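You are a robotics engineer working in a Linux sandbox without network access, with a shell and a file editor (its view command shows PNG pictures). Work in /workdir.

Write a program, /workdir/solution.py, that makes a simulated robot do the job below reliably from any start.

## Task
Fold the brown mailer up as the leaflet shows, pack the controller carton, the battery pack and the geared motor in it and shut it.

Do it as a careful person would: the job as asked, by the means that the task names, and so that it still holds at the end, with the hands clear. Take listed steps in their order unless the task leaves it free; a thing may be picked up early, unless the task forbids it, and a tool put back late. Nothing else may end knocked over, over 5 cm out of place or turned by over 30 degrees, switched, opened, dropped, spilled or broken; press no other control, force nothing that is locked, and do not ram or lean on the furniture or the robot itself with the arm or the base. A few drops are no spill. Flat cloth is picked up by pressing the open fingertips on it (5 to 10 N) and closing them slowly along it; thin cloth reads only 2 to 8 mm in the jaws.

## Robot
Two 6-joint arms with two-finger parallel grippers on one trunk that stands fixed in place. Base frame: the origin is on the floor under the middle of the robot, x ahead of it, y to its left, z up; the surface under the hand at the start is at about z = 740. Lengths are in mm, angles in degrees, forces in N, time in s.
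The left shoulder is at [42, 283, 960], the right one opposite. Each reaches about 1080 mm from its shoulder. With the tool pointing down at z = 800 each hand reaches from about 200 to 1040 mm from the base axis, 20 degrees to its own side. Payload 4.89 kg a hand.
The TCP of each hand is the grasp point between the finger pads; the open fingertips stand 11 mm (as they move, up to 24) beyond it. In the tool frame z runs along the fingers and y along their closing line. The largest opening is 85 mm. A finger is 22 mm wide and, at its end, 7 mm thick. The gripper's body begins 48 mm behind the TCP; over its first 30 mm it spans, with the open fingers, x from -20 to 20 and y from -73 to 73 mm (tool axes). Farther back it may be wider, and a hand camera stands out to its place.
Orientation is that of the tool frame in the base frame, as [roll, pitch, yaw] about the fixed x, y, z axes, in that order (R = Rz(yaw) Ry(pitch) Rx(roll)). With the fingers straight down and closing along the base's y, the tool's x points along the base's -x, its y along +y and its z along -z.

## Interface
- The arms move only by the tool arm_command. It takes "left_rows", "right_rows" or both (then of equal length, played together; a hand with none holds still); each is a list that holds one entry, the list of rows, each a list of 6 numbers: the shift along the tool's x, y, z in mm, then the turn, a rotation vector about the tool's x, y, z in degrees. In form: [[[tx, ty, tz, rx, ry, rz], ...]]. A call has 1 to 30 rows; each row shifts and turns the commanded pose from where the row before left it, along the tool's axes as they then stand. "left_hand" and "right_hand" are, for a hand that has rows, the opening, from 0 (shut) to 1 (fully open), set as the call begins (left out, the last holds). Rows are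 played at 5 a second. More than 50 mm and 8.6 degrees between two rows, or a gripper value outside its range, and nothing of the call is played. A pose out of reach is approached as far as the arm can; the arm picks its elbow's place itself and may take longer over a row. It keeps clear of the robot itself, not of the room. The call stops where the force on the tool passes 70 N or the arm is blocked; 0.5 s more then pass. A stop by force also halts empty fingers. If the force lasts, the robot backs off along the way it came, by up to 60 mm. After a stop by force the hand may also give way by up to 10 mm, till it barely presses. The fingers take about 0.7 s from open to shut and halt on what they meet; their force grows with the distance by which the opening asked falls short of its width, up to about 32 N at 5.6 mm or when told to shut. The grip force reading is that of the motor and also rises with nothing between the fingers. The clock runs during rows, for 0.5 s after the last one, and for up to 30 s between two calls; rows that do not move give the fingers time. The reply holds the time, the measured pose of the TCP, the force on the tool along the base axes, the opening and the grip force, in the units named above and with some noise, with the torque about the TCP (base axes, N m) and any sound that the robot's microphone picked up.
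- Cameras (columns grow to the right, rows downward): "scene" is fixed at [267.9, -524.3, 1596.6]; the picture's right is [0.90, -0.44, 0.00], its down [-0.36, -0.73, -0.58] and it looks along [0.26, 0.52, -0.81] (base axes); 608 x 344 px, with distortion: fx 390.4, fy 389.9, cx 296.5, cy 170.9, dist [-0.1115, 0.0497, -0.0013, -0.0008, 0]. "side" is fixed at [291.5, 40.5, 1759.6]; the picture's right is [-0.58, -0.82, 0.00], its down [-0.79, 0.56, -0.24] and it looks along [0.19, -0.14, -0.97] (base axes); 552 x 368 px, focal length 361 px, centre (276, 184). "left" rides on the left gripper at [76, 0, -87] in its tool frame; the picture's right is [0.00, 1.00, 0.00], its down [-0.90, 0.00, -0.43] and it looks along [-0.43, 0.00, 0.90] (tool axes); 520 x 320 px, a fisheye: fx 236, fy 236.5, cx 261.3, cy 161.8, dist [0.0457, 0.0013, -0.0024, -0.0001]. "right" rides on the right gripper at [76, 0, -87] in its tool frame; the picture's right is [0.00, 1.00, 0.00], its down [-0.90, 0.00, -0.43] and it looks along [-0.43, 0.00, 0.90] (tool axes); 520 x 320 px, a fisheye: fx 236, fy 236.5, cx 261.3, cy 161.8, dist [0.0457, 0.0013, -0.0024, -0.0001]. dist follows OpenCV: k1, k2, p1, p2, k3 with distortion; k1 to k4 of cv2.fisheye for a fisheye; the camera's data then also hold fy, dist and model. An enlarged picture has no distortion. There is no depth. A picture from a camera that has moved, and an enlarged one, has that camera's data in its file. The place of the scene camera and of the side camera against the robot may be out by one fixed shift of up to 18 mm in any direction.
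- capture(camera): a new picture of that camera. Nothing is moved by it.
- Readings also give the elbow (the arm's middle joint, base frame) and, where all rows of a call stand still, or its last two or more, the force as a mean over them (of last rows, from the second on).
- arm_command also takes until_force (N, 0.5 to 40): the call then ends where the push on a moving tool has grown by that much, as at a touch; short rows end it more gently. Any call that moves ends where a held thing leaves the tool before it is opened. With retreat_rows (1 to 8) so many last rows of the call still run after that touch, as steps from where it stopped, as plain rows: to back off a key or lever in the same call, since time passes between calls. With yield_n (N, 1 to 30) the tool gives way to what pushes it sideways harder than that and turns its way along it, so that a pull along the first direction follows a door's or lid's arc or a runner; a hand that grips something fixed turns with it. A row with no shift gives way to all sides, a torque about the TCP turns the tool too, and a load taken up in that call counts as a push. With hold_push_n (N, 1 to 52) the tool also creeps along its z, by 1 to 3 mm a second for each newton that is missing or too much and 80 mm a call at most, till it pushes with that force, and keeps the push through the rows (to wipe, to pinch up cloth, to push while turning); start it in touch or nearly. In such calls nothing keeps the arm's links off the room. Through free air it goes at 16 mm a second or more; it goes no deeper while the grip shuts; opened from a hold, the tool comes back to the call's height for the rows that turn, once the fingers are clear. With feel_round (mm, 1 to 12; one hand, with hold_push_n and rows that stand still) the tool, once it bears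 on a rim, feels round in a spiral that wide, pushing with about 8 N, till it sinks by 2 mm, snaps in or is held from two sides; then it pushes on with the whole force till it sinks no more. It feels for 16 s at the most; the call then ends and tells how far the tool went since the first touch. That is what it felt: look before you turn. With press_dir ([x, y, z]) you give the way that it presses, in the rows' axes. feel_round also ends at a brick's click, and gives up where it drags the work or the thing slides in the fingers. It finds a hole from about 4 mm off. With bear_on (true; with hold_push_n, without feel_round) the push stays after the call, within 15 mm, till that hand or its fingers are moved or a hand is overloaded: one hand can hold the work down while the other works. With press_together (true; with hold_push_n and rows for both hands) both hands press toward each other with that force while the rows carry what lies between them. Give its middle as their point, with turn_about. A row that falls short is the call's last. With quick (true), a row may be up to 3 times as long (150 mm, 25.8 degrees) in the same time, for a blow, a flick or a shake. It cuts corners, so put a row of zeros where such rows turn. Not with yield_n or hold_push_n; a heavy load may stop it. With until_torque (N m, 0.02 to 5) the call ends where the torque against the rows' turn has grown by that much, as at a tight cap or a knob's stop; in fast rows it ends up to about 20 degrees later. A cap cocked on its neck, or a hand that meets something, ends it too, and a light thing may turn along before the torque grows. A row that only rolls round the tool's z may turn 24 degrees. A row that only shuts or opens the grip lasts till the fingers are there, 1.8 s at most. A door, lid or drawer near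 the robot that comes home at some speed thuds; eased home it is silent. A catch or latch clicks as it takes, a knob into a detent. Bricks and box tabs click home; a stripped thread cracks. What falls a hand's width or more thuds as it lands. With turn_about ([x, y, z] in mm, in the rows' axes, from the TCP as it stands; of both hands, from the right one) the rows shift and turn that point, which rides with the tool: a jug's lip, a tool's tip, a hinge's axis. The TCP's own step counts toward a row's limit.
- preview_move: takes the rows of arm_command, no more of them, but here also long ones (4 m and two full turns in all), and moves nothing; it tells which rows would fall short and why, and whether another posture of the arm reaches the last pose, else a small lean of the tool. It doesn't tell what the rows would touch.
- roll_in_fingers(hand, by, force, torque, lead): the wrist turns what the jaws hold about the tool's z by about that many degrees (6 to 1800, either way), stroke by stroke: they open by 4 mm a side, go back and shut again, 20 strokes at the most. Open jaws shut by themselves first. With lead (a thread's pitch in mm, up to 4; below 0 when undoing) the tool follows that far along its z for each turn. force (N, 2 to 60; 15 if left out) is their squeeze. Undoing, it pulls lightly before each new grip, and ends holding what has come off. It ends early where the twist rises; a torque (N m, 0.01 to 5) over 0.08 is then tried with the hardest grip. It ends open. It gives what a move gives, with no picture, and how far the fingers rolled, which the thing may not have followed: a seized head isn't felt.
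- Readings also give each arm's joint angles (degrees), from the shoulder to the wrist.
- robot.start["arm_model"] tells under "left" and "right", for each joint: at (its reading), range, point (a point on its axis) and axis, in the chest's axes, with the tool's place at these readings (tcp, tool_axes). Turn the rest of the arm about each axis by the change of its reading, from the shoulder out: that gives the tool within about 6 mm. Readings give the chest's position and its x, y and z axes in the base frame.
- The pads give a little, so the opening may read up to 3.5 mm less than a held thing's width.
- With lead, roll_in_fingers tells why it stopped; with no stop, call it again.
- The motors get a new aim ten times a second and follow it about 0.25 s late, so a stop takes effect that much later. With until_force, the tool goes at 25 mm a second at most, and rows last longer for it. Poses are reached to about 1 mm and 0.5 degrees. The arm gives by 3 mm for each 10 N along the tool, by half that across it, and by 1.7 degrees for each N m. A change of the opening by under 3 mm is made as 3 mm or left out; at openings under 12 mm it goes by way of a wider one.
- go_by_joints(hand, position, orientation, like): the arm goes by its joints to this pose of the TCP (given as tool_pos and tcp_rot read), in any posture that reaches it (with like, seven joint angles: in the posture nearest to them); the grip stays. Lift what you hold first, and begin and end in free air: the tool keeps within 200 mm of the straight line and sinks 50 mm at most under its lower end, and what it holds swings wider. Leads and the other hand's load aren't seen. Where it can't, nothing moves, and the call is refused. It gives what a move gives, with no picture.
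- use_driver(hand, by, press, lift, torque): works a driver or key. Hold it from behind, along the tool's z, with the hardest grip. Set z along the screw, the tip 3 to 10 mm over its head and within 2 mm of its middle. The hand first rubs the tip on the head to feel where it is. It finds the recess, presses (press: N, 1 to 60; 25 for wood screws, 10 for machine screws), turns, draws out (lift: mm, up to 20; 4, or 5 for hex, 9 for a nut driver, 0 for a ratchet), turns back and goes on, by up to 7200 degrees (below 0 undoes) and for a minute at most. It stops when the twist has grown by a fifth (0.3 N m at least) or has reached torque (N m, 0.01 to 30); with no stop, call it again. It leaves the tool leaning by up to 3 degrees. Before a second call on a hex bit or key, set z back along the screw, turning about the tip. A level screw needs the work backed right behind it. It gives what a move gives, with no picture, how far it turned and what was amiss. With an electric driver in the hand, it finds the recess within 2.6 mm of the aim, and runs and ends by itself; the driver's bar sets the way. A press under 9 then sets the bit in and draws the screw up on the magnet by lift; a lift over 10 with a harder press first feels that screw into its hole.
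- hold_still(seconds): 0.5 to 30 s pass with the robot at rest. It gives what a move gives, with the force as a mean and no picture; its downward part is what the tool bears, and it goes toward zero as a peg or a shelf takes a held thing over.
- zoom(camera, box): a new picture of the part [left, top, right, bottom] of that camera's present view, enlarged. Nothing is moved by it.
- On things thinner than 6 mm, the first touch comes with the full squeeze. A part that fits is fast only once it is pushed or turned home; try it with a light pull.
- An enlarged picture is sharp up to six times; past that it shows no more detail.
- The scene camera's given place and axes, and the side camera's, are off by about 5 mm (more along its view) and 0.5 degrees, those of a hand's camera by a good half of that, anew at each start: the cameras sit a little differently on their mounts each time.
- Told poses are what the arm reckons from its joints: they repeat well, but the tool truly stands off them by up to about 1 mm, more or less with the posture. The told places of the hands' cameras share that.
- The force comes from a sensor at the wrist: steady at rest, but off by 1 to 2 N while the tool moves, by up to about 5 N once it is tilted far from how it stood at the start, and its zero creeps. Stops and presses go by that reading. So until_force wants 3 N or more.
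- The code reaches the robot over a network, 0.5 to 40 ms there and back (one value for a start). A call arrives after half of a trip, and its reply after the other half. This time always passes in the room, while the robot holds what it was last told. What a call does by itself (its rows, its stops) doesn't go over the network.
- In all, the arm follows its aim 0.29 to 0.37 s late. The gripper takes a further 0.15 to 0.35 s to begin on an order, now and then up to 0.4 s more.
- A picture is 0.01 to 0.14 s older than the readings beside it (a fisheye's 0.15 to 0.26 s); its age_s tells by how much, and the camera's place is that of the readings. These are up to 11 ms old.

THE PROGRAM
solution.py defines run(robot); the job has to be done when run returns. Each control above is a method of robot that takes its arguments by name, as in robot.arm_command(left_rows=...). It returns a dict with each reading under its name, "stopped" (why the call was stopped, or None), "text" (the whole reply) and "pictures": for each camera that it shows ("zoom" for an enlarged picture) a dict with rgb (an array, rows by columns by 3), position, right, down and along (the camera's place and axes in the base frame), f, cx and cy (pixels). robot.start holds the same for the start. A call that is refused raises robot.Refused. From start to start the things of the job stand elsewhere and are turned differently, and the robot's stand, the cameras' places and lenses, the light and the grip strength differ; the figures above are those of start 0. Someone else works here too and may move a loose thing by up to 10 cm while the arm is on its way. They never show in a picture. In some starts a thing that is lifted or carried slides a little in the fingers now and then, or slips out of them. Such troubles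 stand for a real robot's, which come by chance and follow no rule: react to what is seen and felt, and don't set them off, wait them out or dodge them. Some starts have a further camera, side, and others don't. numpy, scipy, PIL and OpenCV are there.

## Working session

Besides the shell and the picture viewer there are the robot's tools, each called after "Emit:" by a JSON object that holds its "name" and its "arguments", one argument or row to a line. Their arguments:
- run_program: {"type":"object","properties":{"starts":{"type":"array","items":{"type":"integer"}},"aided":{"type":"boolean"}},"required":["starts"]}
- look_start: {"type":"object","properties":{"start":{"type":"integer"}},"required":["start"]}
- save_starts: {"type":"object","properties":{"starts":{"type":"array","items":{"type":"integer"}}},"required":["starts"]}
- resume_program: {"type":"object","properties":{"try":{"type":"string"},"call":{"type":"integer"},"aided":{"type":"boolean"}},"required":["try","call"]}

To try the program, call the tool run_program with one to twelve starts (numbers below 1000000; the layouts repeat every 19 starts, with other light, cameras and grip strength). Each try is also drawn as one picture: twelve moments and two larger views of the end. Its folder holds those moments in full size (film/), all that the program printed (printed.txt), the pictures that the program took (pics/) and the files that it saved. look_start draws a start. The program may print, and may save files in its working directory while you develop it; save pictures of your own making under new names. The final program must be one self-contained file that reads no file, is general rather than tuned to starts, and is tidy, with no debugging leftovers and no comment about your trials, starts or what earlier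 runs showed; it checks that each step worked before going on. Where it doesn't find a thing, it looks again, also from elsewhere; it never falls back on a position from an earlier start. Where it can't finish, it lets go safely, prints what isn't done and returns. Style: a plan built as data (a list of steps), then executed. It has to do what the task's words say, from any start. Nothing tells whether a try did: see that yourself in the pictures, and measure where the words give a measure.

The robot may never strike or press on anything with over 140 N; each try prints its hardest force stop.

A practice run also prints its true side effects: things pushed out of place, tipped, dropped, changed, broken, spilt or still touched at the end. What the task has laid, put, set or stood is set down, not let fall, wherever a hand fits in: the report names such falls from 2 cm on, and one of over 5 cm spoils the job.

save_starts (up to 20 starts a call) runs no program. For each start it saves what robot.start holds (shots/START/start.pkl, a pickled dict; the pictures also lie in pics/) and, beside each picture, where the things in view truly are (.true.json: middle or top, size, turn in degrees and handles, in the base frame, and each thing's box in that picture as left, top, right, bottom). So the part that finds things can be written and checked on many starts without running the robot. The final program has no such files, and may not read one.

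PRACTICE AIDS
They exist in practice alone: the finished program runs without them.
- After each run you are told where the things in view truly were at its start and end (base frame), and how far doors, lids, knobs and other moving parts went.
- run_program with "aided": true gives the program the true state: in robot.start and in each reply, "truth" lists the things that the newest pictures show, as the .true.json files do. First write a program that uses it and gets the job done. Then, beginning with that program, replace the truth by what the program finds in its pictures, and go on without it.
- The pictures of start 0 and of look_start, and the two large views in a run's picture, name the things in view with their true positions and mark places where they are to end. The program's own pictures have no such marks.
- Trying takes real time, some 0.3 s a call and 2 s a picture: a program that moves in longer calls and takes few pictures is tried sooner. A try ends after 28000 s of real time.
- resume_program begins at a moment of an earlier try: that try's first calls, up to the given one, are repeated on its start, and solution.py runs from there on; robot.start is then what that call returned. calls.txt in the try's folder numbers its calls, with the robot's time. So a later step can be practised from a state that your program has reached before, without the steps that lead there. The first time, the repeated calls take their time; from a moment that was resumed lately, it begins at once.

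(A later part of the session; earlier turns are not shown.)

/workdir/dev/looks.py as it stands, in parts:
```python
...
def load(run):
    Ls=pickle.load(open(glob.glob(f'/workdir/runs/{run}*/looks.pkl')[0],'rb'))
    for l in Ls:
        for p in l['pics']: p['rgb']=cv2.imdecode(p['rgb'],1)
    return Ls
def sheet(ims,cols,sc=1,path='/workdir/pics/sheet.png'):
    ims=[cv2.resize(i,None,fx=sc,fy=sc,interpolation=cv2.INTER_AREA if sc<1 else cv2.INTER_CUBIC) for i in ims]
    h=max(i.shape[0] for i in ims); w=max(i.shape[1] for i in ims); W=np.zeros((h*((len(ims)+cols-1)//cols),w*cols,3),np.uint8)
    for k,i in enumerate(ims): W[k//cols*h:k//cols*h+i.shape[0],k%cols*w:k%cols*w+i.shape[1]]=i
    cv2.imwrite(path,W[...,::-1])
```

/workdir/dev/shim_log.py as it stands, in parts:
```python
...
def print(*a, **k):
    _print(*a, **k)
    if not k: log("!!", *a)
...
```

```bash
cd /workdir && cat src/d_job.py dev/build.sh dev/shim_log.py dev/shim_truth.py dev/shim_resume.py dev/looks.py dev/geo.py dev/lib1.py
```

```text
# ---------------------------------------------------------------- the job

LOOKOUT = tip((0, 160, 310), tool(-90, 0, 22))


class Job:
    """What is known of the mailer and the parts, and the looks that keep it up to date."""

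    def __init__(self, robot):
        self.rig = Rig(robot)
        self.mailer = None
        self.places = {}
        self.folds = {}
        self.parts = {}
        self.carried = None

    @property
    def lid_opening(self):
        return 180 - self.folds["back wall"] - self.folds["lid"]

    def choose_places(self):
        """Where to slide the mailer: first clear of what stands behind it, then where both hands reach all round."""
        x, y, yaw = flat(self.mailer)
        table_front = apply(self.mailer, [(-121, 112, 0), (-121, -112, 0), (-54, 227, 0), (-54, -227, 0)])[:, 0].min()
        x, y = x - np.clip((x - 330) / 4, 30, 80), y - np.clip(0.2 * y, -50, 50)
        work_x = max(np.clip(x, 440, 540), table_front + 55)
        leeway = np.clip(1.1 * (610 - work_x), 20, 90)
        self.places = {"found": self.mailer,
                       "drawn back": on_table(x, y, np.clip(yaw, -24, 24)),
                       "between the hands": on_table(work_x, np.clip(y, -leeway, leeway), 0)}

    def in_the_way(self, place):
        """Whether a part that lies there would touch the mailer, or be awkward to reach behind it."""
        found, drawn, work = map(flat, self.places.values())
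        for start, end, length in ((found, drawn, 340), (drawn, work, 290)):
            for share in np.linspace(0.1, 1, 10):
                x, y, _ = apply(inv(on_table(*start + share * (end - start))), place[:3, 3])
                if -110 < x < 110 and abs(y) < 270 or 0 < x < length and abs(y) < 185:
                    return True
        return False

    def free_spot(self, part):
        here = self.parts[part][:3, 3]
        side = np.sign(apply(inv(self.mailer), here)[1])
        x, y, _ = flat(self.places["between the hands"])
        spots = [on_table(x + dx, y + side * dy, 0) for dx in (-40, 20, 80, 140, 200) for dy in (290, 340, 390, 440)]
        spots = [spot for spot in spots
                 if not self.in_the_way(spot) and abs((spot - self.places["found"])[1, 3]) < 520
                 and all(np.linalg.norm((spot - at)[:2, 3]) > 110 for other, at in self.parts.items() if other != part)]
        expect(spots, f"there is no room for the {part.name}")
        return min(spots, key=lambda spot: np.linalg.norm(spot[:3, 3] - here))

    def hand_at_front(self):
        """The hand that the front wall is turned to."""
        _, y, yaw = flat(self.mailer)
        return self.rig.hands["right" if yaw + 0.05 * y > 0 else "left"]

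    def hand_for(self, part):
        """The hand on the part's side, unless the part lies too close to that arm's shoulder."""
        hand = self.rig.hands["left" if (self.parts[part] - self.mailer)[1, 3] > 0 else "right"]
        return hand.other if too_near(hand, self.parts[part], 290) else hand

    def is_packed(self, part):
        x, y, _ = apply(inv(self.mailer), self.parts[part][:3, 3])
        return abs(x) < 50 and abs(y) < 75

    def stand_back(self):
        x, y, _ = flat(self.rig.frame)
        station = on_table(np.clip(x, 430, 640), np.clip(y, -100, 100), 0)
        hands = self.rig.hands.values()
        self.rig.move({hand: [hand.beside(station, LOOKOUT)] * 3 for hand in hands}, dict.fromkeys(hands, 0))

    def let_go(self):
        """Put down or release whatever is held, and draw both hands back along their fingers."""
        for hand in [*self.rig.hands.values()] * 2:
            with suppress(Trouble):
                if hand.pose[2, 3] < 270:
                    hand.relax()
                    if self.carried and self.carried[0] is hand and hand.width > self.carried[1].width - 6:
                        set_down(self)
                    if 1.5 < hand.width < 20:
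                        hand.grip(hand.width + 22)
                    back = hand.pose @ pose([0, 0, -70])
                    hand.go(back, raised(back, max(0, 280 - back[2, 3])), mm=25)
        self.carried = None

    def survey(self):
        for hand in self.rig.hands.values():
            pass

    def carry_out(self, step):
        for _ in range(3):
            try:
                step.action(self, self.rig.hands.get(step.subject, step.subject))
                self.stand_back()
                self.see_mailer(step.folds)
                for fold, (low, high) in step.folds.items():
                    expect(low <= self.folds[fold] <= high, f"the {fold} stands at {self.folds[fold]:.0f} degrees")
                return True
            except Trouble as trouble:
                print(f"{step.name}: {trouble}")
                self.let_go()
                self.stand_back()
                self.see_mailer(step.folds)
        return False


Step = namedtuple("Step", "name action subject folds")
UP, IN = (58, 100), (55, 125)
PLAN = [
    Step("fold the front wall up", fold_front_wall, None, {"front wall": UP}),
    Step("clear the way", make_room, None, {}),
    Step("draw the mailer back", slide_mailer, "drawn back", {}),
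    Step("fold the back wall up", fold_back_wall, None, {"back wall": UP}),
    Step("slide the mailer between the hands", slide_mailer, "between the hands", {}),
    Step("fold the right ears in", fold_ears, "right", {"right back ear": IN, "right front ear": IN}),
    Step("fold the left ears in", fold_ears, "left", {"left back ear": IN, "left front ear": IN}),
    Step("crease the left side", crease_side, "left", {"left outer wall": (20, 60)}),
    Step("lock the left side wall", lock_first_side, "left", {"left outer wall": (80, 100)}),
    Step("lock the right side wall", lock_second_side, "right", {"right outer wall": (80, 100)}),
    Step("pack the controller carton", pack, CARTON, {}),
    Step("pack the battery pack", pack, BATTERY, {}),
    Step("pack the geared motor", pack, MOTOR, {}),
    Step("fold the left wing in", fold_wing, "left", {"left lid wing": IN}),
    Step("fold the right wing in", fold_wing, "right", {"right lid wing": IN}),
    Step("fold the tuck flap", fold_tuck_flap, "left", {"tuck flap": (35, 75)}),
    Step("shut the lid", shut_lid, "left", {"lid": (82, 100)}),
]


def run(robot):
    job = Job(robot)
    job.survey()
    for number, step in enumerate(PLAN):
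        if not job.carry_out(step):
            print("Not done:", ", ".join(step.name for step in PLAN[number:]))
            return
    print("The mailer is packed and shut.")
#!/bin/bash
# build.sh [shim ...]
cd /workdir; cat src/a_core.py src/b_eyes.py src/c_steps.py src/d_job.py > solution.py
for s in "$@"; do cat dev/$s.py >> solution.py; done
python -m py_compile solution.py


# ======================= dev: logging
import sys, pickle, time as _time
np.set_printoptions(precision=1, suppress=True, linewidth=200)
_log = open("log.txt", "w"); _T = {}; _looks = []
def log(*a): print(*a, file=_log, flush=True)
def _truth(r):
    T = {t["name"].replace("brown mailer ", ""): t for t in r.get("truth", [])}
    if T:
        _T.update(T); ex = _frame()[:3, 0] if "brown mailer" in _T else X
        def slope(names, sg):
            v = [np.array(T[n]["axis"]) for n in names if n in T]; v = [x * np.sign(x[2]) for x in v if abs(x[2]) > .2]
            return float(np.mean([math.degrees(math.atan2(x[2], sg * x @ ex)) for x in v])) if v else None
        for w, sg in (("back", 1), ("front", -1)):
            b = slope([f"left {w} ear", f"right {w} ear"], sg)
            if b is not None and w + " wall" not in T: _T[w + " wall"] = {"now": b}
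        b = slope(["left lid wing", "right lid wing"], 1)
        if b is not None and "lid" not in T and "back wall" in _T: _T["lid"] = {"now": b - _T["back wall"]["now"]}
    return T
def _frame():
    m = _T["brown mailer"]; return on_table(*m["centre"][:2], (m["yaw"] + 90 + 90) % 180 - 90)
def _angles(): return {n: t["now"] for n, t in _T.items() if "now" in t}
def _brief(a): return " ".join(f"{''.join(w[0] for w in n.split())}={v:.0f}" for n, v in sorted(a.items()) if abs(v) >= 2)
_play = Rig.play
def _logged(self, paths, grips, options):
    _play(self, paths, grips, options); r = self.reply; T = _truth(r); f = sys._getframe(1)
    while f.f_code.co_name in ("move", "go", "grip", "relax", "pinch", "carry"): f = f.f_back
    self.n = getattr(self, "n", 0) + 1; o = f"{r['time']:.0f} {f.f_code.co_name}:{f.f_lineno}"
    for h in self.hands.values():
        if h in paths or np.linalg.norm(h.force) > 6:
            p = apply(h.pose, (0, 0, tip_length(h.width))); e = (h.pose - h.local(h.aim))[:3, 3]
            o += " %s(%.0f,%.0f,%.0f)" % (h.name[0].upper() if h in paths else h.name[0], *p) + (" e%.0f,%.0f,%.0f" % tuple(e) if np.abs(e).max() > 1.5 else "")
            o += (" F%.0f,%.0f,%.0f" % tuple(h.force) if np.abs(h.force).max() > 3 else "") + f" w{h.width:.1f}"
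    if T and "brown mailer" in _T:
        a = {n: v for n, v in _angles().items() if abs(v - _logged.last.get(n, 0)) >= 2}; _logged.last.update(a)
        o += " | " + " ".join(f"{''.join(w[0] for w in n.split())}={v:.0f}" for n, v in sorted(a.items()))
        d = flat(inv(self.frame) @ _frame())
        if np.abs(d).max() > 1.6 or _T["brown mailer"]["tilt"] > 1: o += " @%.0f,%.0f,%.0f t%d" % (*d, _T["brown mailer"]["tilt"])
    extra = [x[:400 if "reach" in x else 90] for x in r["text"].split("\n") if "reach" in x or not x.startswith(("left", "right", "chest", "time", "stops so"))]
    log(o, *extra)
_logged.last = {}
Rig.play = _logged
_carry_out = Job.carry_out
def _co(self, step):
    log("==", step.name); return _carry_out(self, step)
Job.carry_out = _co
_print = print
def print(*a, **k):
    _print(*a, **k)
    if not k: log("!!", *a)
def _keep(tag, pics, job, **more):
    _looks.append(dict(tag=tag, truth=dict(_T), pics=[dict(p, rgb=cv2.imencode(".png", p["rgb"])[1]) for p in pics], **more))
    pickle.dump(_looks, open("looks.pkl", "wb"))


# ======================= dev: truth in place of the eyes
def _shots(job, names):
    out = []
    for n in names:
        r = job.rig.robot.capture(camera=n); _truth(r); out.append(dict(r["pictures"][n], name=n))
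    return out
def _adopt(job):
    job.mailer = job.rig.frame = _frame(); job.folds.update(_angles())
    for p in PARTS:
        if p.name in _T: t = _T[p.name]; job.parts[p] = on_table(*t["centre"][:2], (t["yaw"] + 90) % 180 - 90)
def _survey(job):
    _truth(job.rig.reply); hands = job.rig.hands.values()
    job.folds = {n: 0 for n in ("front wall", "back wall", "lid", "tuck flap")}
    _keep("start", [dict(p, name=n) for n, p in job.rig.reply["pictures"].items()], job)
    job.rig.move({h: [pose([430, 190, 470], tool())] * 3 for h in hands}, dict.fromkeys(hands, 0))
    _keep("survey", _shots(job, ("left", "right")), job); _shots(job, ("scene",)); _adopt(job)
    job.stand_back(); _see(job, {}); job.choose_places()
def _see(job, folds):
    _keep("mailer", _shots(job, ("left", "right")), job, folds=folds); _adopt(job)
    log("   seen", flat(job.mailer), _brief(job.folds))
def _see_part(job, part, hand):
    _keep("part", _shots(job, (hand.name,)), job, part=part.name)
    t = _T[part.name]; job.parts[part] = on_table(*t["centre"][:2], (t["yaw"] + 90) % 180 - 90)
    log("   part", part.name, flat(inv(job.mailer) @ job.parts[part]), t["centre"][2], t["tilt"]); return job.parts[part]
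Job.survey, Job.see_mailer, Job.see_part = _survey, _see, _see_part


# ======================= dev: resume
def resumed(robot):
    job = Job(robot); _truth(robot.start); job.folds = {n: 0 for n in ("front wall", "back wall", "lid", "tuck flap")}
    _shots(job, ("scene",)); _adopt(job); job.choose_places()
    return job, job.rig.hands["left"], job.rig.hands["right"]
def steps(job, first, last=99):
    for step in PLAN[first:last + 1]:
        if not job.carry_out(step): print("gave up", step.name); return
import pickle, glob, cv2, numpy as np
def load(run):
    Ls=pickle.load(open(glob.glob(f'/workdir/runs/{run}*/looks.pkl')[0],'rb'))
    for l in Ls:
        for p in l['pics']: p['rgb']=cv2.imdecode(p['rgb'],1)
    return Ls
def sheet(ims,cols,sc=1,path='/workdir/pics/sheet.png'):
    ims=[cv2.resize(i,None,fx=sc,fy=sc,interpolation=cv2.INTER_AREA if sc<1 else cv2.INTER_CUBIC) for i in ims]
    h=max(i.shape[0] for i in ims); w=max(i.shape[1] for i in ims); W=np.zeros((h*((len(ims)+cols-1)//cols),w*cols,3),np.uint8)
    for k,i in enumerate(ims): W[k//cols*h:k//cols*h+i.shape[0],k%cols*w:k%cols*w+i.shape[1]]=i
    cv2.imwrite(path,W[...,::-1])
from lib0 import *
def mirror(half): return half + [(x, -y) for x, y in half[::-1]]
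EAR = [(62, 90), (121, 90), (121, 112), (118, 127), (107, 145), (62, 145)]
WING = [(127, 82), (132, 101), (143, 118), (158, 131), (175, 137), (217, 137), (233, 90), (233, 82)]
PANELS = {"base": (None, None, None, mirror([(-59, 93.2), (59, 93.2)])),
  "fw": ("base", (-59, 0), (-1, 0), mirror([(-59, 90), (-123.5, 90), (-123.5, 11), (-118, 9), (-113, 3)])),
  "bw": ("base", (59, 0), (1, 0), mirror([(59, 90), (124, 90)])),
  "l": ("bw", (124, 0), (1, 0), mirror([(124, 82), (238.6, 82)])),
  "tf": ("l", (238.6, 0), (1, 0), mirror([(238.6, 77), (275, 77), (286, 74), (294, 66), (296.6, 55)]))}
for n, s in (("l", 1), ("r", -1)):
    f = lambda poly, sx=1: [(sx * x, s * y) for x, y in poly]
    PANELS[n + "fe"] = ("fw", (0, s * 90), (0, s), f(EAR, -1))
    PANELS[n + "be"] = ("bw", (0, s * 90), (0, s), f(EAR))
    PANELS[n + "lw"] = ("l", (0, s * 82), (0, s), f(WING))
    PANELS[n + "ow"] = ("base", (0, s * 93.2), (0, s), f([(-59, 93.2), (59, 93.2), (59, 158.3), (-59, 158.3)]))
    PANELS[n + "wt"] = (n + "ow", (0, s * 158.3), (0, s), f([(-59, 158.3), (59, 158.3), (59, 165), (-59, 165)]))
    PANELS[n + "iw"] = (n + "wt", (0, s * 165), (0, s), f([(-56, 165), (56, 165), (54, 227.5), (-54, 227.5)]))
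def frames(a):
    F = {}
    for n, (par, p, d, poly) in PANELS.items():
        if par is None: F[n] = np.eye(4); continue
        R = rot(np.cross([*d, 0], Z), a.get(n, 0)); p = np.array([*p, 1.4])
        F[n] = F[par] @ pose(p - R @ p, R)
    return F
def poly3(n, F): 
    P = np.array([(x, y, 1.4, 1) for x, y in PANELS[n][3]]); return (P @ F[n].T)[:, :3]
_S = {}
def samples(n):
    if n not in _S:
        P = np.array(PANELS[n][3], np.float32); lo, hi = P.min(0), P.max(0); o = []
        for x in np.arange(lo[0], hi[0], 4):
            for y in np.arange(lo[1], hi[1], 4):
                if cv2.pointPolygonTest(P, (float(x), float(y)), False) >= 0: o.append((x, y))
        for A, B in zip(P, np.roll(P, -1, 0)):
            k = int(np.linalg.norm(B - A) / 2) + 1
            o += [tuple(A + (B - A) * i / k) for i in range(k)]
        _S[n] = np.array([(x, y, 1.4, 1) for x, y in o])
    return _S[n]
def gboxes(w):
    t = tip_len(w); B = []
    def box(n, x0, x1, y0, y1, z0, z1): B.append((n, np.array([min(x0, x1), min(y0, y1), min(z0, z1)]), np.array([max(x0, x1), max(y0, y1), max(z0, z1)])))
    for s in (1, -1):
        h = w / 2
< truncated lines 291-480 >
...0, 130), 20, 9.5)]}); say(g, M, "free", **{o: MID})
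def side_wall(g, M, h, hold):
    s = SIDE[h]; o = OTHER[h]; w = 55
    U = lambda p, tilt, w=w: put(M, s, [0, *p], tool(0, -4, tilt), (0, -w / 2, tip_len(w)))
    L = lambda p, tilt, w=w: put(M, s, [0, *p], tool(0, -4, tilt), (0, w / 2, tip_len(w)))
    H = lambda a, dz=0: pose([0, 0, dz]) @ M @ hinge([0, -s * 94, 0], X, s * a) @ inv(M) @ hold
    g.move(**{h: [U((232, 130), 28), U((232, 88), 28)]}, grip=w)
    g.move(**{o: [H(a) for a in (0, 7, 14, 20)]}); say(g, M, "rolled", **{o: MID})
    g.move(**{h: [U((215, 88), 30), U((203, 100), 33)]}, mm=10); say(g, M, "under", **{h: MID})
    g.move(**{o: [H(a) for a in (15, 10, 5, 0)], h: [U((195, 103), 35), U((189, 101), 37), U((181, 95), 38), U((173, 88), 40)]})
    g.move(**{o: H(0, -11)}, mm=4); say(g, M, "down", **{h: MID, o: MID})
    g.move(**{h: [U((153, 100), 42), U((131, 109), 44), U((111, 112), 46), U((92, 112), 48), U((66, 102), 50)]}); say(g, M, "up", **{h: MID})
    for seq in ((46, 40, 33), (26, 19, 12), (6, 0)):
        g.move(**{h: [L((95.4, 50), t) for t in seq]}); say(g, M, seq[-1], **{h: MID})
    for w, z in ((44, 36), (30, 28), (18, 25)):
        g.move(**{h: [L((95.2, z), 0, w)] * 2}, grip=w); say(g, M, w, **{h: MID})
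    g.move(**{h: [L((94.6, 25), 0, 9.5)] * 4}, grip=0); say(g, M, "pinch", **{h: MID, o: MID})
    g.move(**{h: [L((94.6, 25), 0, 9.5)] * 3}, grip=30); say(g, M, "open", **{h: MID})

def lean_lid(g, M, h):
    s = SIDE[h]; P = lambda a, dz=0: put(M, s, [59 + 100 * cs(a)[1] - 13, -50, 66 + 100 * cs(a)[0] + dz], tool(0, -10, 30))
    g.move(**{h: [put(M, s, [-10, 170, 200], tool(0, -12, 8)), P(-30)]}, grip=0)
    g.move(**{h: [P(a) for a in (-15, 0, 15, 30, 42, 52)]})
    g.r = g.robot.hold_still(seconds=2); say(g, M, "lid", **{h: MID, OTHER[h]: MID})
    g.move(**{h: [P(35), P(15), P(-5), put(M, s, [0, 170, 200], tool(0, -12, 8))]}); say(g, M, "lid free")
def UP(M, s, p, tilt, w=55): return put(M, s, [0, *p], tool(0, -4, tilt), (0, -w / 2, tip_len(w)))
def LO(M, s, p, tilt, w=55): return put(M, s, [0, *p], tool(0, -4, tilt), (0, w / 2, tip_len(w)))
ARC = [((173, 88), 40), ((153, 100), 42), ((131, 109), 44), ((111, 112), 46), ((92, 112), 48), ((66, 102), 50)]
def pre_lift(g, M, h, hold):
    s = SIDE[h]; o = OTHER[h]; U = lambda *a: UP(M, s, *a)
    H = lambda a, dz=0: pose([0, 0, dz]) @ M @ hinge([0, -s * 94, 0], X, s * a) @ inv(M) @ hold
    g.move(**{h: [U((232, 130), 28), U((232, 88), 28)]}, grip=55)
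    g.move(**{o: [H(a) for a in (0, 7, 14, 20)]}); say(g, M, "rolled", **{o: MID})
    g.move(**{h: [U((215, 88), 30), U((203, 100), 33)]}, mm=10)
    g.move(**{o: [H(a) for a in (15, 10, 5, 0)], h: [U((195, 103), 35), U((189, 101), 37), U((181, 95), 38), U((173, 88), 40)]})
    g.move(**{o: H(0, -9)}, mm=4); say(g, M, "down", **{h: MID, o: MID})
    g.move(**{h: [U(*a) for a in ARC[1:5]]}); say(g, M, "up", **{h: MID})
def back_off(g, M, h):
    s = SIDE[h]; U = lambda *a: UP(M, s, *a)
    g.r = g.robot.hold_still(seconds=2)
    g.move(**{h: [U(*a) for a in ARC[3::-1]] + [U((200, 80), 36)]}); say(g, M, "rest", **{h: MID})
def press_ears(g, M, h):
    s = SIDE[h]; P = lambda x, z, w: put(M, s, [x, 90, z], tool(-90), (0, 0, tip_len(w)))
    g.move(**{h: [P(-20, 130, 70), P(0, 100, 70), P(4, 74, 70)]}, grip=70)
    g.move(**{h: P(4, 64, 70)}, mm=4); say(g, M, "touch", **{h: MID})
    g.move(**{h: [P(2, 63, 70)] * 2}, grip=52); say(g, M, "52", **{h: MID})
    g.move(**{h: [P(0, 56, 36)] * 2}, grip=36); say(g, M, "36", **{h: MID})
    g.move(**{h: P(0, 49, 36)}, mm=4); say(g, M, "pressed", **{h: MID})
def wrap(g, M, h):
    s = SIDE[h]; o = OTHER[h]; U = lambda *a: UP(M, s, *a); L = lambda *a: LO(M, s, *a)
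    for seq in ((46, 40, 33), (26, 19, 12), (6, 0)):
        g.move(**{h: [L((95.4, 50), t) for t in seq]}); say(g, M, seq[-1], **{h: MID})
    for w, z in ((44, 36), (30, 28), (18, 25)):
        g.move(**{h: [L((95.2, z), 0, w)] * 2}, grip=w); say(g, M, w, **{h: MID})
    g.move(**{h: [L((94.6, 25), 0, 9.5)] * 4}, grip=0); say(g, M, "pinch", **{h: MID, o: MID})
    g.move(**{h: [L((94.6, 25), 0, 9.5)] * 3}, grip=30); say(g, M, "open", **{h: MID})
def project(c, P):
    d = np.asarray(P, float) - c["position"]; x, y, z = d @ c["right"], d @ c["down"], d @ c["along"]
    if c.get("model") == "fisheye":
        r = np.hypot(x, y); th = np.arctan2(r, z); k = c["dist"]; t2 = th * th
        s = th * (1 + t2 * (k[0] + t2 * (k[1] + t2 * (k[2] + t2 * k[3])))) / np.maximum(r, 1e-9); x, y = x * s, y * s
    else:
        x, y = x / z, y / z
        if "dist" in c:
            k1, k2, p1, p2, k3 = c["dist"]; r2 = x * x + y * y; s = 1 + r2 * (k1 + r2 * (k2 + r2 * k3))
            x, y = x * s + 2 * p1 * x * y + p2 * (r2 + 2 * x * x), y * s + p1 * (r2 + 2 * y * y) + 2 * p2 * x * y
    return np.stack([c["f"] * x + c["cx"], c.get("fy", c["f"]) * y + c["cy"]], -1)
def peek(g, M, cam, p, half=50):
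    c = g.robot.capture(camera=cam)["pictures"][cam]; u, v = project(c, (M @ np.r_[p, 1])[:3]); H, W = c["rgb"].shape[:2]
    u = int(np.clip(u, half * 1.6, W - half * 1.6)); v = int(np.clip(v, half, H - half))
    g.robot.zoom(camera=cam, box=[int(u - half * 1.6), v - half, int(u + half * 1.6), v + half])
def fine(g):
    a = angles(g.r); print("   ", " ".join(f"{''.join(w[0] for w in n.split())}={v}" for n, v in sorted(a.items()) if abs(v) > 10), [l for l in g.r["text"].split("\n") if "click" in l or "sound" in l or "heard" in l])
def angles(r):
    T = truth(r); a = {n: t["now"] for n, t in T.items() if "now" in t}
    if "brown mailer" not in T: return a
    ex = true_frame(r)[:3, 0]
    def slope(names, sg):
        v = [T[n]["axis"] for n in names if n in T]
        if not v: return None
        v = [np.array(x) * (1 if x[2] > 0 else -1) for x in v if abs(x[2]) > .2]
        return round(float(np.mean([math.degrees(math.atan2(x[2], sg * x @ ex)) for x in v])), 1) if v else None
    for w, sg in (("back", 1), ("front", -1)):
        b = slope([f"left {w} ear", f"right {w} ear"], sg)
        if b is not None: a.setdefault(w + " wall", b)
    b = slope(["left lid wing", "right lid wing"], 1)
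    if b is not None and "back wall" in a: a.setdefault("lid", round(b - a["back wall"], 1))
    return a
def press_ears(g, M, h):
    s = SIDE[h]; P = lambda x, z, w: put(M, s, [x, 90, z], tool(-90), (0, 0, tip_len(w)))
    g.move(**{h: [P(-20, 140, 76), P(0, 100, 76), P(4, 74, 76)]}, grip=76)
    g.move(**{h: P(4, 63, 76)}, mm=4)
    g.move(**{h: [P(2, 60, 54)] * 2}, grip=54)
    g.move(**{h: [P(0, 53, 36)] * 2}, grip=36); say(g, M, "36", **{h: MID})
    return lambda: g.move(**{h: [P(0, 75, 36), P(-25, 140, 36)]})
def EARTIPS(M, s, z): return put(M, s, [0, 90.5, z], tool(0, -3), (0, 0, TIP - 15))
def lean_lid(g, M, h, y=-15):
    s = SIDE[h]; P = lambda a, dz=0: put(M, s, [59 + 100 * cs(a)[1] - 13, y, 66 + 100 * cs(a)[0] + dz], tool(0, -10, 30))
    g.move(**{h: [put(M, s, [-15, 90, 180], tool(-30, -10, 20)), P(-30)]}, grip=0)
    g.move(**{h: [P(a) for a in (-15, 0, 15, 30, 42, 52)]})
    g.r = g.robot.hold_still(seconds=2); say(g, M, "lid", **{h: MID, OTHER[h]: MID})
    g.move(**{h: [P(35), P(15), P(-5), P(-25)]}); say(g, M, "lid free")
def squeeze(g, M, h):
    s = SIDE[h]; L = lambda *a: LO(M, s, *a)
    for k in range(4):
        g.move(**{h: [L((94.6, 27), 0, 9.5)] * 6}, grip=0); say(g, M, "pinch", **{h: MID}); fine(g)
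        if g.r[h + "_gripper_width"] < 11: break
    g.move(**{h: [L((94.6, 27), 0, 9.5)] * 3}, grip=30); say(g, M, "open", **{h: MID}); fine(g)
    g.move(**{h: [pose([0, 0, 60]) @ g.cmd[h]]})
def seat(g, M, h):
    s = SIDE[h]; P = lambda z: put(M, s, [0, 88, z], tool(0, -4))
    g.move(**{h: [P(90), P(90), P(75)]}, grip=0)
    for z in (66, 62, 57):
        g.move(**{h: P(z)}, mm=3); say(g, M, z, **{h: MID}); fine(g)
    g.move(**{h: [P(70), P(100)]}); say(g, M, "off", **{h: MID}); fine(g)
def heard(g): return "click" in g.r["text"]
def wrap(g, M, h):
    s = SIDE[h]; L = lambda *a: LO(M, s, *a)
    g.move(**{h: [L((95.4, 50), t) for t in (46, 40, 33, 26, 19, 12, 6, 0)]}); say(g, M, "over", **{h: MID}); fine(g)
    for w, z in ((44, 38), (30, 32)):
        g.move(**{h: [L((95.2, z), 0, w)] * 2}, grip=w); say(g, M, w, **{h: MID})
    P = lambda z: L((94.6, z), 0, 9.5)
    for k in range(5):
        g.move(**{h: [P(31)] * 6}, grip=0); say(g, M, "pinch", **{h: MID}); fine(g)
        if g.r[h + "_gripper_width"] < 11: break
    z0 = g.tcp(h)[2, 3]
    for z in (16, 12, 9, 6, 3):
        g.move(**{h: P(z)}, mm=5); say(g, M, z, **{h: MID}); fine(g)
        if heard(g) or g.tcp(h)[2, 3] < z0 - 4: break
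    z = 31 + g.tcp(h)[2, 3] - z0
    g.move(**{h: P(z)}, mm=8)
    g.move(**{h: [P(z)] * 3 + [P(92)]}, grip=30); say(g, M, "open", **{h: MID}); fine(g)
def WALL(M, s, z): return put(M, s, [0, 90, z], tool(0, -4))
def hold_wall(g, M, h):
    s = SIDE[h]
    g.move(**{h: [WALL(M, s, 100)] * 2 + [WALL(M, s, 70), WALL(M, s, 32)]}, grip=36)
    g.move(**{h: [WALL(M, s, 32)] * 4}, grip=0); say(g, M, "hold", **{h: MID})
    return WALL(M, s, 32)
def wrap90(a): return (a + 90) % 180 - 90
def pack(g, M, h, name, width, y, push):
    t = truth(g.r).get(name) or ITEMS[name]; s = SIDE[h]
    I = pose([*t["centre"][:2], 740], rot(Z, wrap90(t["yaw"]))); off = (0, 0, tip_len(width))
    G = lambda z: at(I, [0, 0, z], DOWN, off); B = lambda y, z, x=4: at(M, [x, y, z], DOWN, off)
    q = (inv(M) @ I)[:3, 3]; via = [B(s * max(230, abs(q[1])), 110, q[0]), B(s * 230, 110, -10)] if q[0] > 30 else []
    g.move(**{h: via[::-1] + [G(110), G(40)]}, grip=min(85, width + 30)); g.move(**{h: G(5)}, mm=15)
    g.move(**{h: [G(5)] * 4}, grip=0); say(g, M, "grasp", **{h: MID})
    g.move(**{h: [G(25), G(25), G(25), G(25)]}); print(g.r[h + "_mean force"])
    g.move(**{h: [G(100)] + via + [B(y, 100), B(y, 20)]}); say(g, M, "carried", **{h: MID})
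    g.move(**{h: B(y, 3)}, mm=3, until_force=5); say(g, M, "down", **{h: MID})
    g.move(**{h: [g.cmd[h]] * 3 + [B(y, 35)]}, grip=width + 9)
    if push:
        P = lambda y, z: at(M, [4, y, z], DOWN); y0 = y - s * (width / 2 + 18)
        g.move(**{h: [P(y0, 35)] * 4 + [P(y0, 9)]}, grip=0)
        g.move(**{h: P(push, 9)}, mm=6); say(g, M, "pushed", **{h: MID})
        g.move(**{h: [P(push - s * 8, 12), P(y0, 60)]})
    g.move(**{h: [B(y, 110), B(s * 230, 130, -10)]})
    t = truth(g.r)[name]; print(name, (inv(M) @ np.r_[t["centre"], 1])[:3], t["yaw"], t["tilt"])
NOSE = np.array([(x, k * y, z) for x in (-11, 11) for k in (-1, 1) for y, z in ((7, 0), (12.5, -8))])
def touch(M, s, p, n, R):
    """Shut fingers bearing on the card at p, from the side n."""
    n = np.asarray(n, float); return put(M, s, p + n * (1.4 - (NOSE @ R.T @ n).min()), R)
def lidpt(a, u, y=0, v=0):
    c, s = cs(a); return np.array([60.3 - u * c - v * s, y, 66.4 + u * s - v * c])
def LIDGRIP(M, s, a, u=104.6, t=0, y=40):
    """Pose that pinches the lid's end, or the tuck flap bent by t."""
    p = lidpt(a, u, y) if u < 114.6 else lidpt(a, 114.6 + (u - 114.6) * cs(t)[0], y, (u - 114.6) * cs(t)[1])
    return put(M, s, p, tool(-90, a - 90 - t))
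def wing(g, M, h, a0):
    s = SIDE[h]; o = OTHER[h]; G = lambda *a: LIDGRIP(M, -s, *a)
    g.move(**{o: [put(M, -s, [100, 200, 260], tool(-45, 10)), G(a0, 200)]}, grip=70)
    g.move(**{o: G(a0)}, mm=25); g.move(**{o: [G(a0)] * 5}, grip=0); say(g, M, "lid pinch", **{o: MID})
    g.move(**{o: [G(a) for a in np.linspace(a0, 88, 5)] + [G(88, 101)]}); say(g, M, "upright", **{o: MID})
    def W(t, gap=0, dz=0):
        c, sn = cs(t); n = lidpt(88, 0, sn, -c) - lidpt(88, 0)
        return touch(M, s, lidpt(88, 76 + dz, 82 + 38 * c, 38 * sn) + gap * n, n, tool(0, np.interp(t, [0, 60, 150], [12, 5, -16]), 28))
    g.move(**{h: [put(M, s, [60, 240, 200], tool(0, 5, 28)), W(0, 22, 70), W(0, 22)]}, grip=0)
    g.move(**{h: [W(t) for t in range(0, 91, 15)]}); say(g, M, 90, **{h: MID, o: MID})
    g.move(**{h: [W(t) for t in (105, 120, 135, 146, 155)]})
    g.r = g.robot.hold_still(seconds=4); say(g, M, "held", **{h: MID, o: MID}); fine(g)
    g.move(**{h: [W(t) for t in (140, 120, 100, 85, 70)] + [W(70, 50, 20), put(M, s, [0, 240, 200], tool(0, 0, 20))]}); say(g, M, "rest"); fine(g)
def leave_lid(g, M, h, a):
    G = lambda *q: LIDGRIP(M, SIDE[h], *q)
    g.move(**{h: [G(b) for b in np.linspace(88, a, 4)]})
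    g.move(**{h: [G(a)] * 3 + [G(a, 200), put(M, SIDE[h], [100, 200, 260], tool(-45, 10))]}, grip=50); say(g, M, "left lid"); fine(g)
def RIM(M, s, z, dy=0): return put(M, s, [-25, 88.5 + dy, 70 + z], tool(-90, 0, 20), (-11, 0, TIP))
def VEE(M, s, a, t, ra, rb, y=15):
    """Pose and opening with one fingertip on the lid and one on the tuck flap."""
    c, sn = cs(t); r = lidpt(a, 114.6 - ra, y, -1.4); f = lidpt(a, 114.6 + rb * c + 1.4 * sn, y, rb * sn - 1.4 * c)
    w = np.linalg.norm(r - f); lean = math.degrees(math.atan2(f[2] - r[2], r[0] - f[0]))
    return put(M, s, (r + f) / 2, tool(-90, lean), (0, 0, tip_len(w))), w
def HEEL(M, s, a, ra, lean, w, y=15, gap=0):
    """Pose with the rear fingertip on the lid."""
    R = tool(-90, lean); k = np.sign(R[0, 1]); return put(M, s, lidpt(a, 114.6 - ra, y, -1.4 - gap), R, (0, k * w / 2, tip_len(w)))
def tuck(g, M, h):
    s = SIDE[h]; o = OTHER[h]; G = lambda *a: LIDGRIP(M, s, *a)
    g.move(**{o: [RIM(M, -s, 80, 30), RIM(M, -s, 8)]}, grip=0); g.move(**{o: RIM(M, -s, -10)}, mm=4); say(g, M, "rim", **{o: MID})
    g.move(**{h: [G(a) for a in (88, 95, 103)]})
    g.move(**{h: [G(103)] * 3 + [G(103, 134)]}, grip=16); g.move(**{h: [G(103, 134)] * 4}, grip=0); say(g, M, "tuck pinch", **{h: MID})
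    g.move(**{h: [G(103 + 30 * k, 134, 105 * k) for k in np.linspace(0, 1, 10)]}); say(g, M, "bent", **{h: MID, o: MID}); fine(g)
    g.move(**{h: [G(110 + 23 * k, 134, 52 + 53 * k) for k in np.linspace(1, 0, 5)]})
    g.move(**{h: [G(110, 134, 52)] * 3 + [G(110, 200, 52)]}, grip=30); say(g, M, "let go", **{o: MID}); fine(g)
def shut(g, M, h):
    s = SIDE[h]; o = OTHER[h]; Hl = lambda *a, **k: HEEL(M, s, *a, **k)
    g.move(**{h: [pose([0, 0, 75]) @ Hl(110, 15, 12, 85, gap=20), Hl(110, 15, 20, 85, gap=20)]}, grip=85)
    for seq in (((105, 20, 20), (95, 25, 20), (85, 25, 20)), ((76, 25, 20), (70, 25, 20), (65, 25, 20)), ((60, 25, 20), (55, 25, 20), (49, 25, 20))):
        g.move(**{h: [Hl(*q, 85) for q in seq]}); say(g, M, seq[-1], **{h: MID})
    for q in ((48, 62, 38, 38), (47, 80, 40, 33), (45, 97, 40, 31), (43, 112, 40, 30)):
        T, w = VEE(M, s, *q); g.move(**{h: [T] * 2}, grip=w); say(g, M, q, **{h: MID})
    for a in (34, 28, 23):
        g.move(**{h: VEE(M, s, a, 112, 40, 30)[0]}); say(g, M, a, **{h: MID})
    g.move(**{h: [Hl(22, 40, -12, 60)] * 2}, grip=60); say(g, M, "opened", **{h: MID})
    for a, l in ((14, -6), (7, 0), (0, 4)):
        g.move(**{h: Hl(a, 36, l, 60)}); say(g, M, a, **{h: MID})
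    g.r = g.robot.hold_still(seconds=3); fine(g)
    g.move(**{h: pose([0, 0, 70]) @ g.cmd[h]}); fine(g)
    g.move(**{o: [RIM(M, -s, 5), RIM(M, -s, 80, 30)]}); g.r = g.robot.hold_still(seconds=10); say(g, M, "end"); fine(g)
```

```bash
cd /workdir && python - <<'E'
import sys; sys.path.insert(0,'dev')
from looks import *
Ls=load('059_start31')
for i,l in enumerate(Ls): print(i,l['tag'],[p['name'] for p in l['pics']], l.get('part',''), list(l.get('folds',{})))
print({k:v for k,v in Ls[2]['pics'][0].items() if k!='rgb'})
print(Ls[2]['truth']['brown mailer'])
ims=[p['rgb'] for l in Ls if l['tag'] in('survey','mailer') for p in l['pics']]
sheet(ims[:20],4,0.9)
E
ls runs | tail -12
```

```text
0 start ['scene', 'right', 'left', 'side']  []
1 survey ['left', 'right']  []
2 mailer ['left', 'right']  []
3 mailer ['left', 'right']  ['front wall']
4 mailer ['left', 'right']  ['back wall']
5 part ['right'] controller carton []
6 mailer ['left', 'right']  []
7 mailer ['left', 'right']  []
8 mailer ['left', 'right']  ['right back ear', 'right front ear']
9 mailer ['left', 'right']  ['left back ear', 'left front ear']
10 mailer ['left', 'right']  ['left outer wall']
11 mailer ['left', 'right']  ['left outer wall']
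12 mailer ['left', 'right']  ['right outer wall']
13 part ['right'] controller carton []
14 part ['right'] controller carton []
15 mailer ['left', 'right']  []
16 part ['left'] battery pack []
17 part ['left'] battery pack []
18 mailer ['left', 'right']  []
19 part ['left'] geared motor []
20 part ['left'] geared motor []
21 mailer ['left', 'right']  []
22 mailer ['left', 'right']  ['left lid wing']
23 mailer ['left', 'right']  ['right lid wing']
24 mailer ['left', 'right']  ['tuck flap']
25 mailer ['left', 'right']  ['lid']
{'position': array([ 429.4,  172.7, 1123.9]), 'right': array([ 1.e+00, -7.e-04,  2.e-03]), 'down': array([-0.002 , -0.6767,  0.7363]), 'along': array([ 0.0009, -0.7363, -0.6767]), 'f': 236.0, 'cx': 261.3, 'cy': 161.8, 'fy': 236.5, 'dist': array([ 0.0457,  0.0013, -0.0024, -0.0001]), 'model': 'fisheye', 'age_s': 0.185, 'name': 'left'}
{'name': 'brown mailer', 'centre': [373.0, -113.0, 741.0], 'size': [186.0, 118.0, 3.0], 'yaw': -114.0, 'tilt': 0, 'foot_top_z': [740.0, 743.0]}
051_start2
052_start2
053_start2
054_start2
055_start2
056_start2
057_start0
058_start0
059_start23
059_start27
059_start31
059_start35
```

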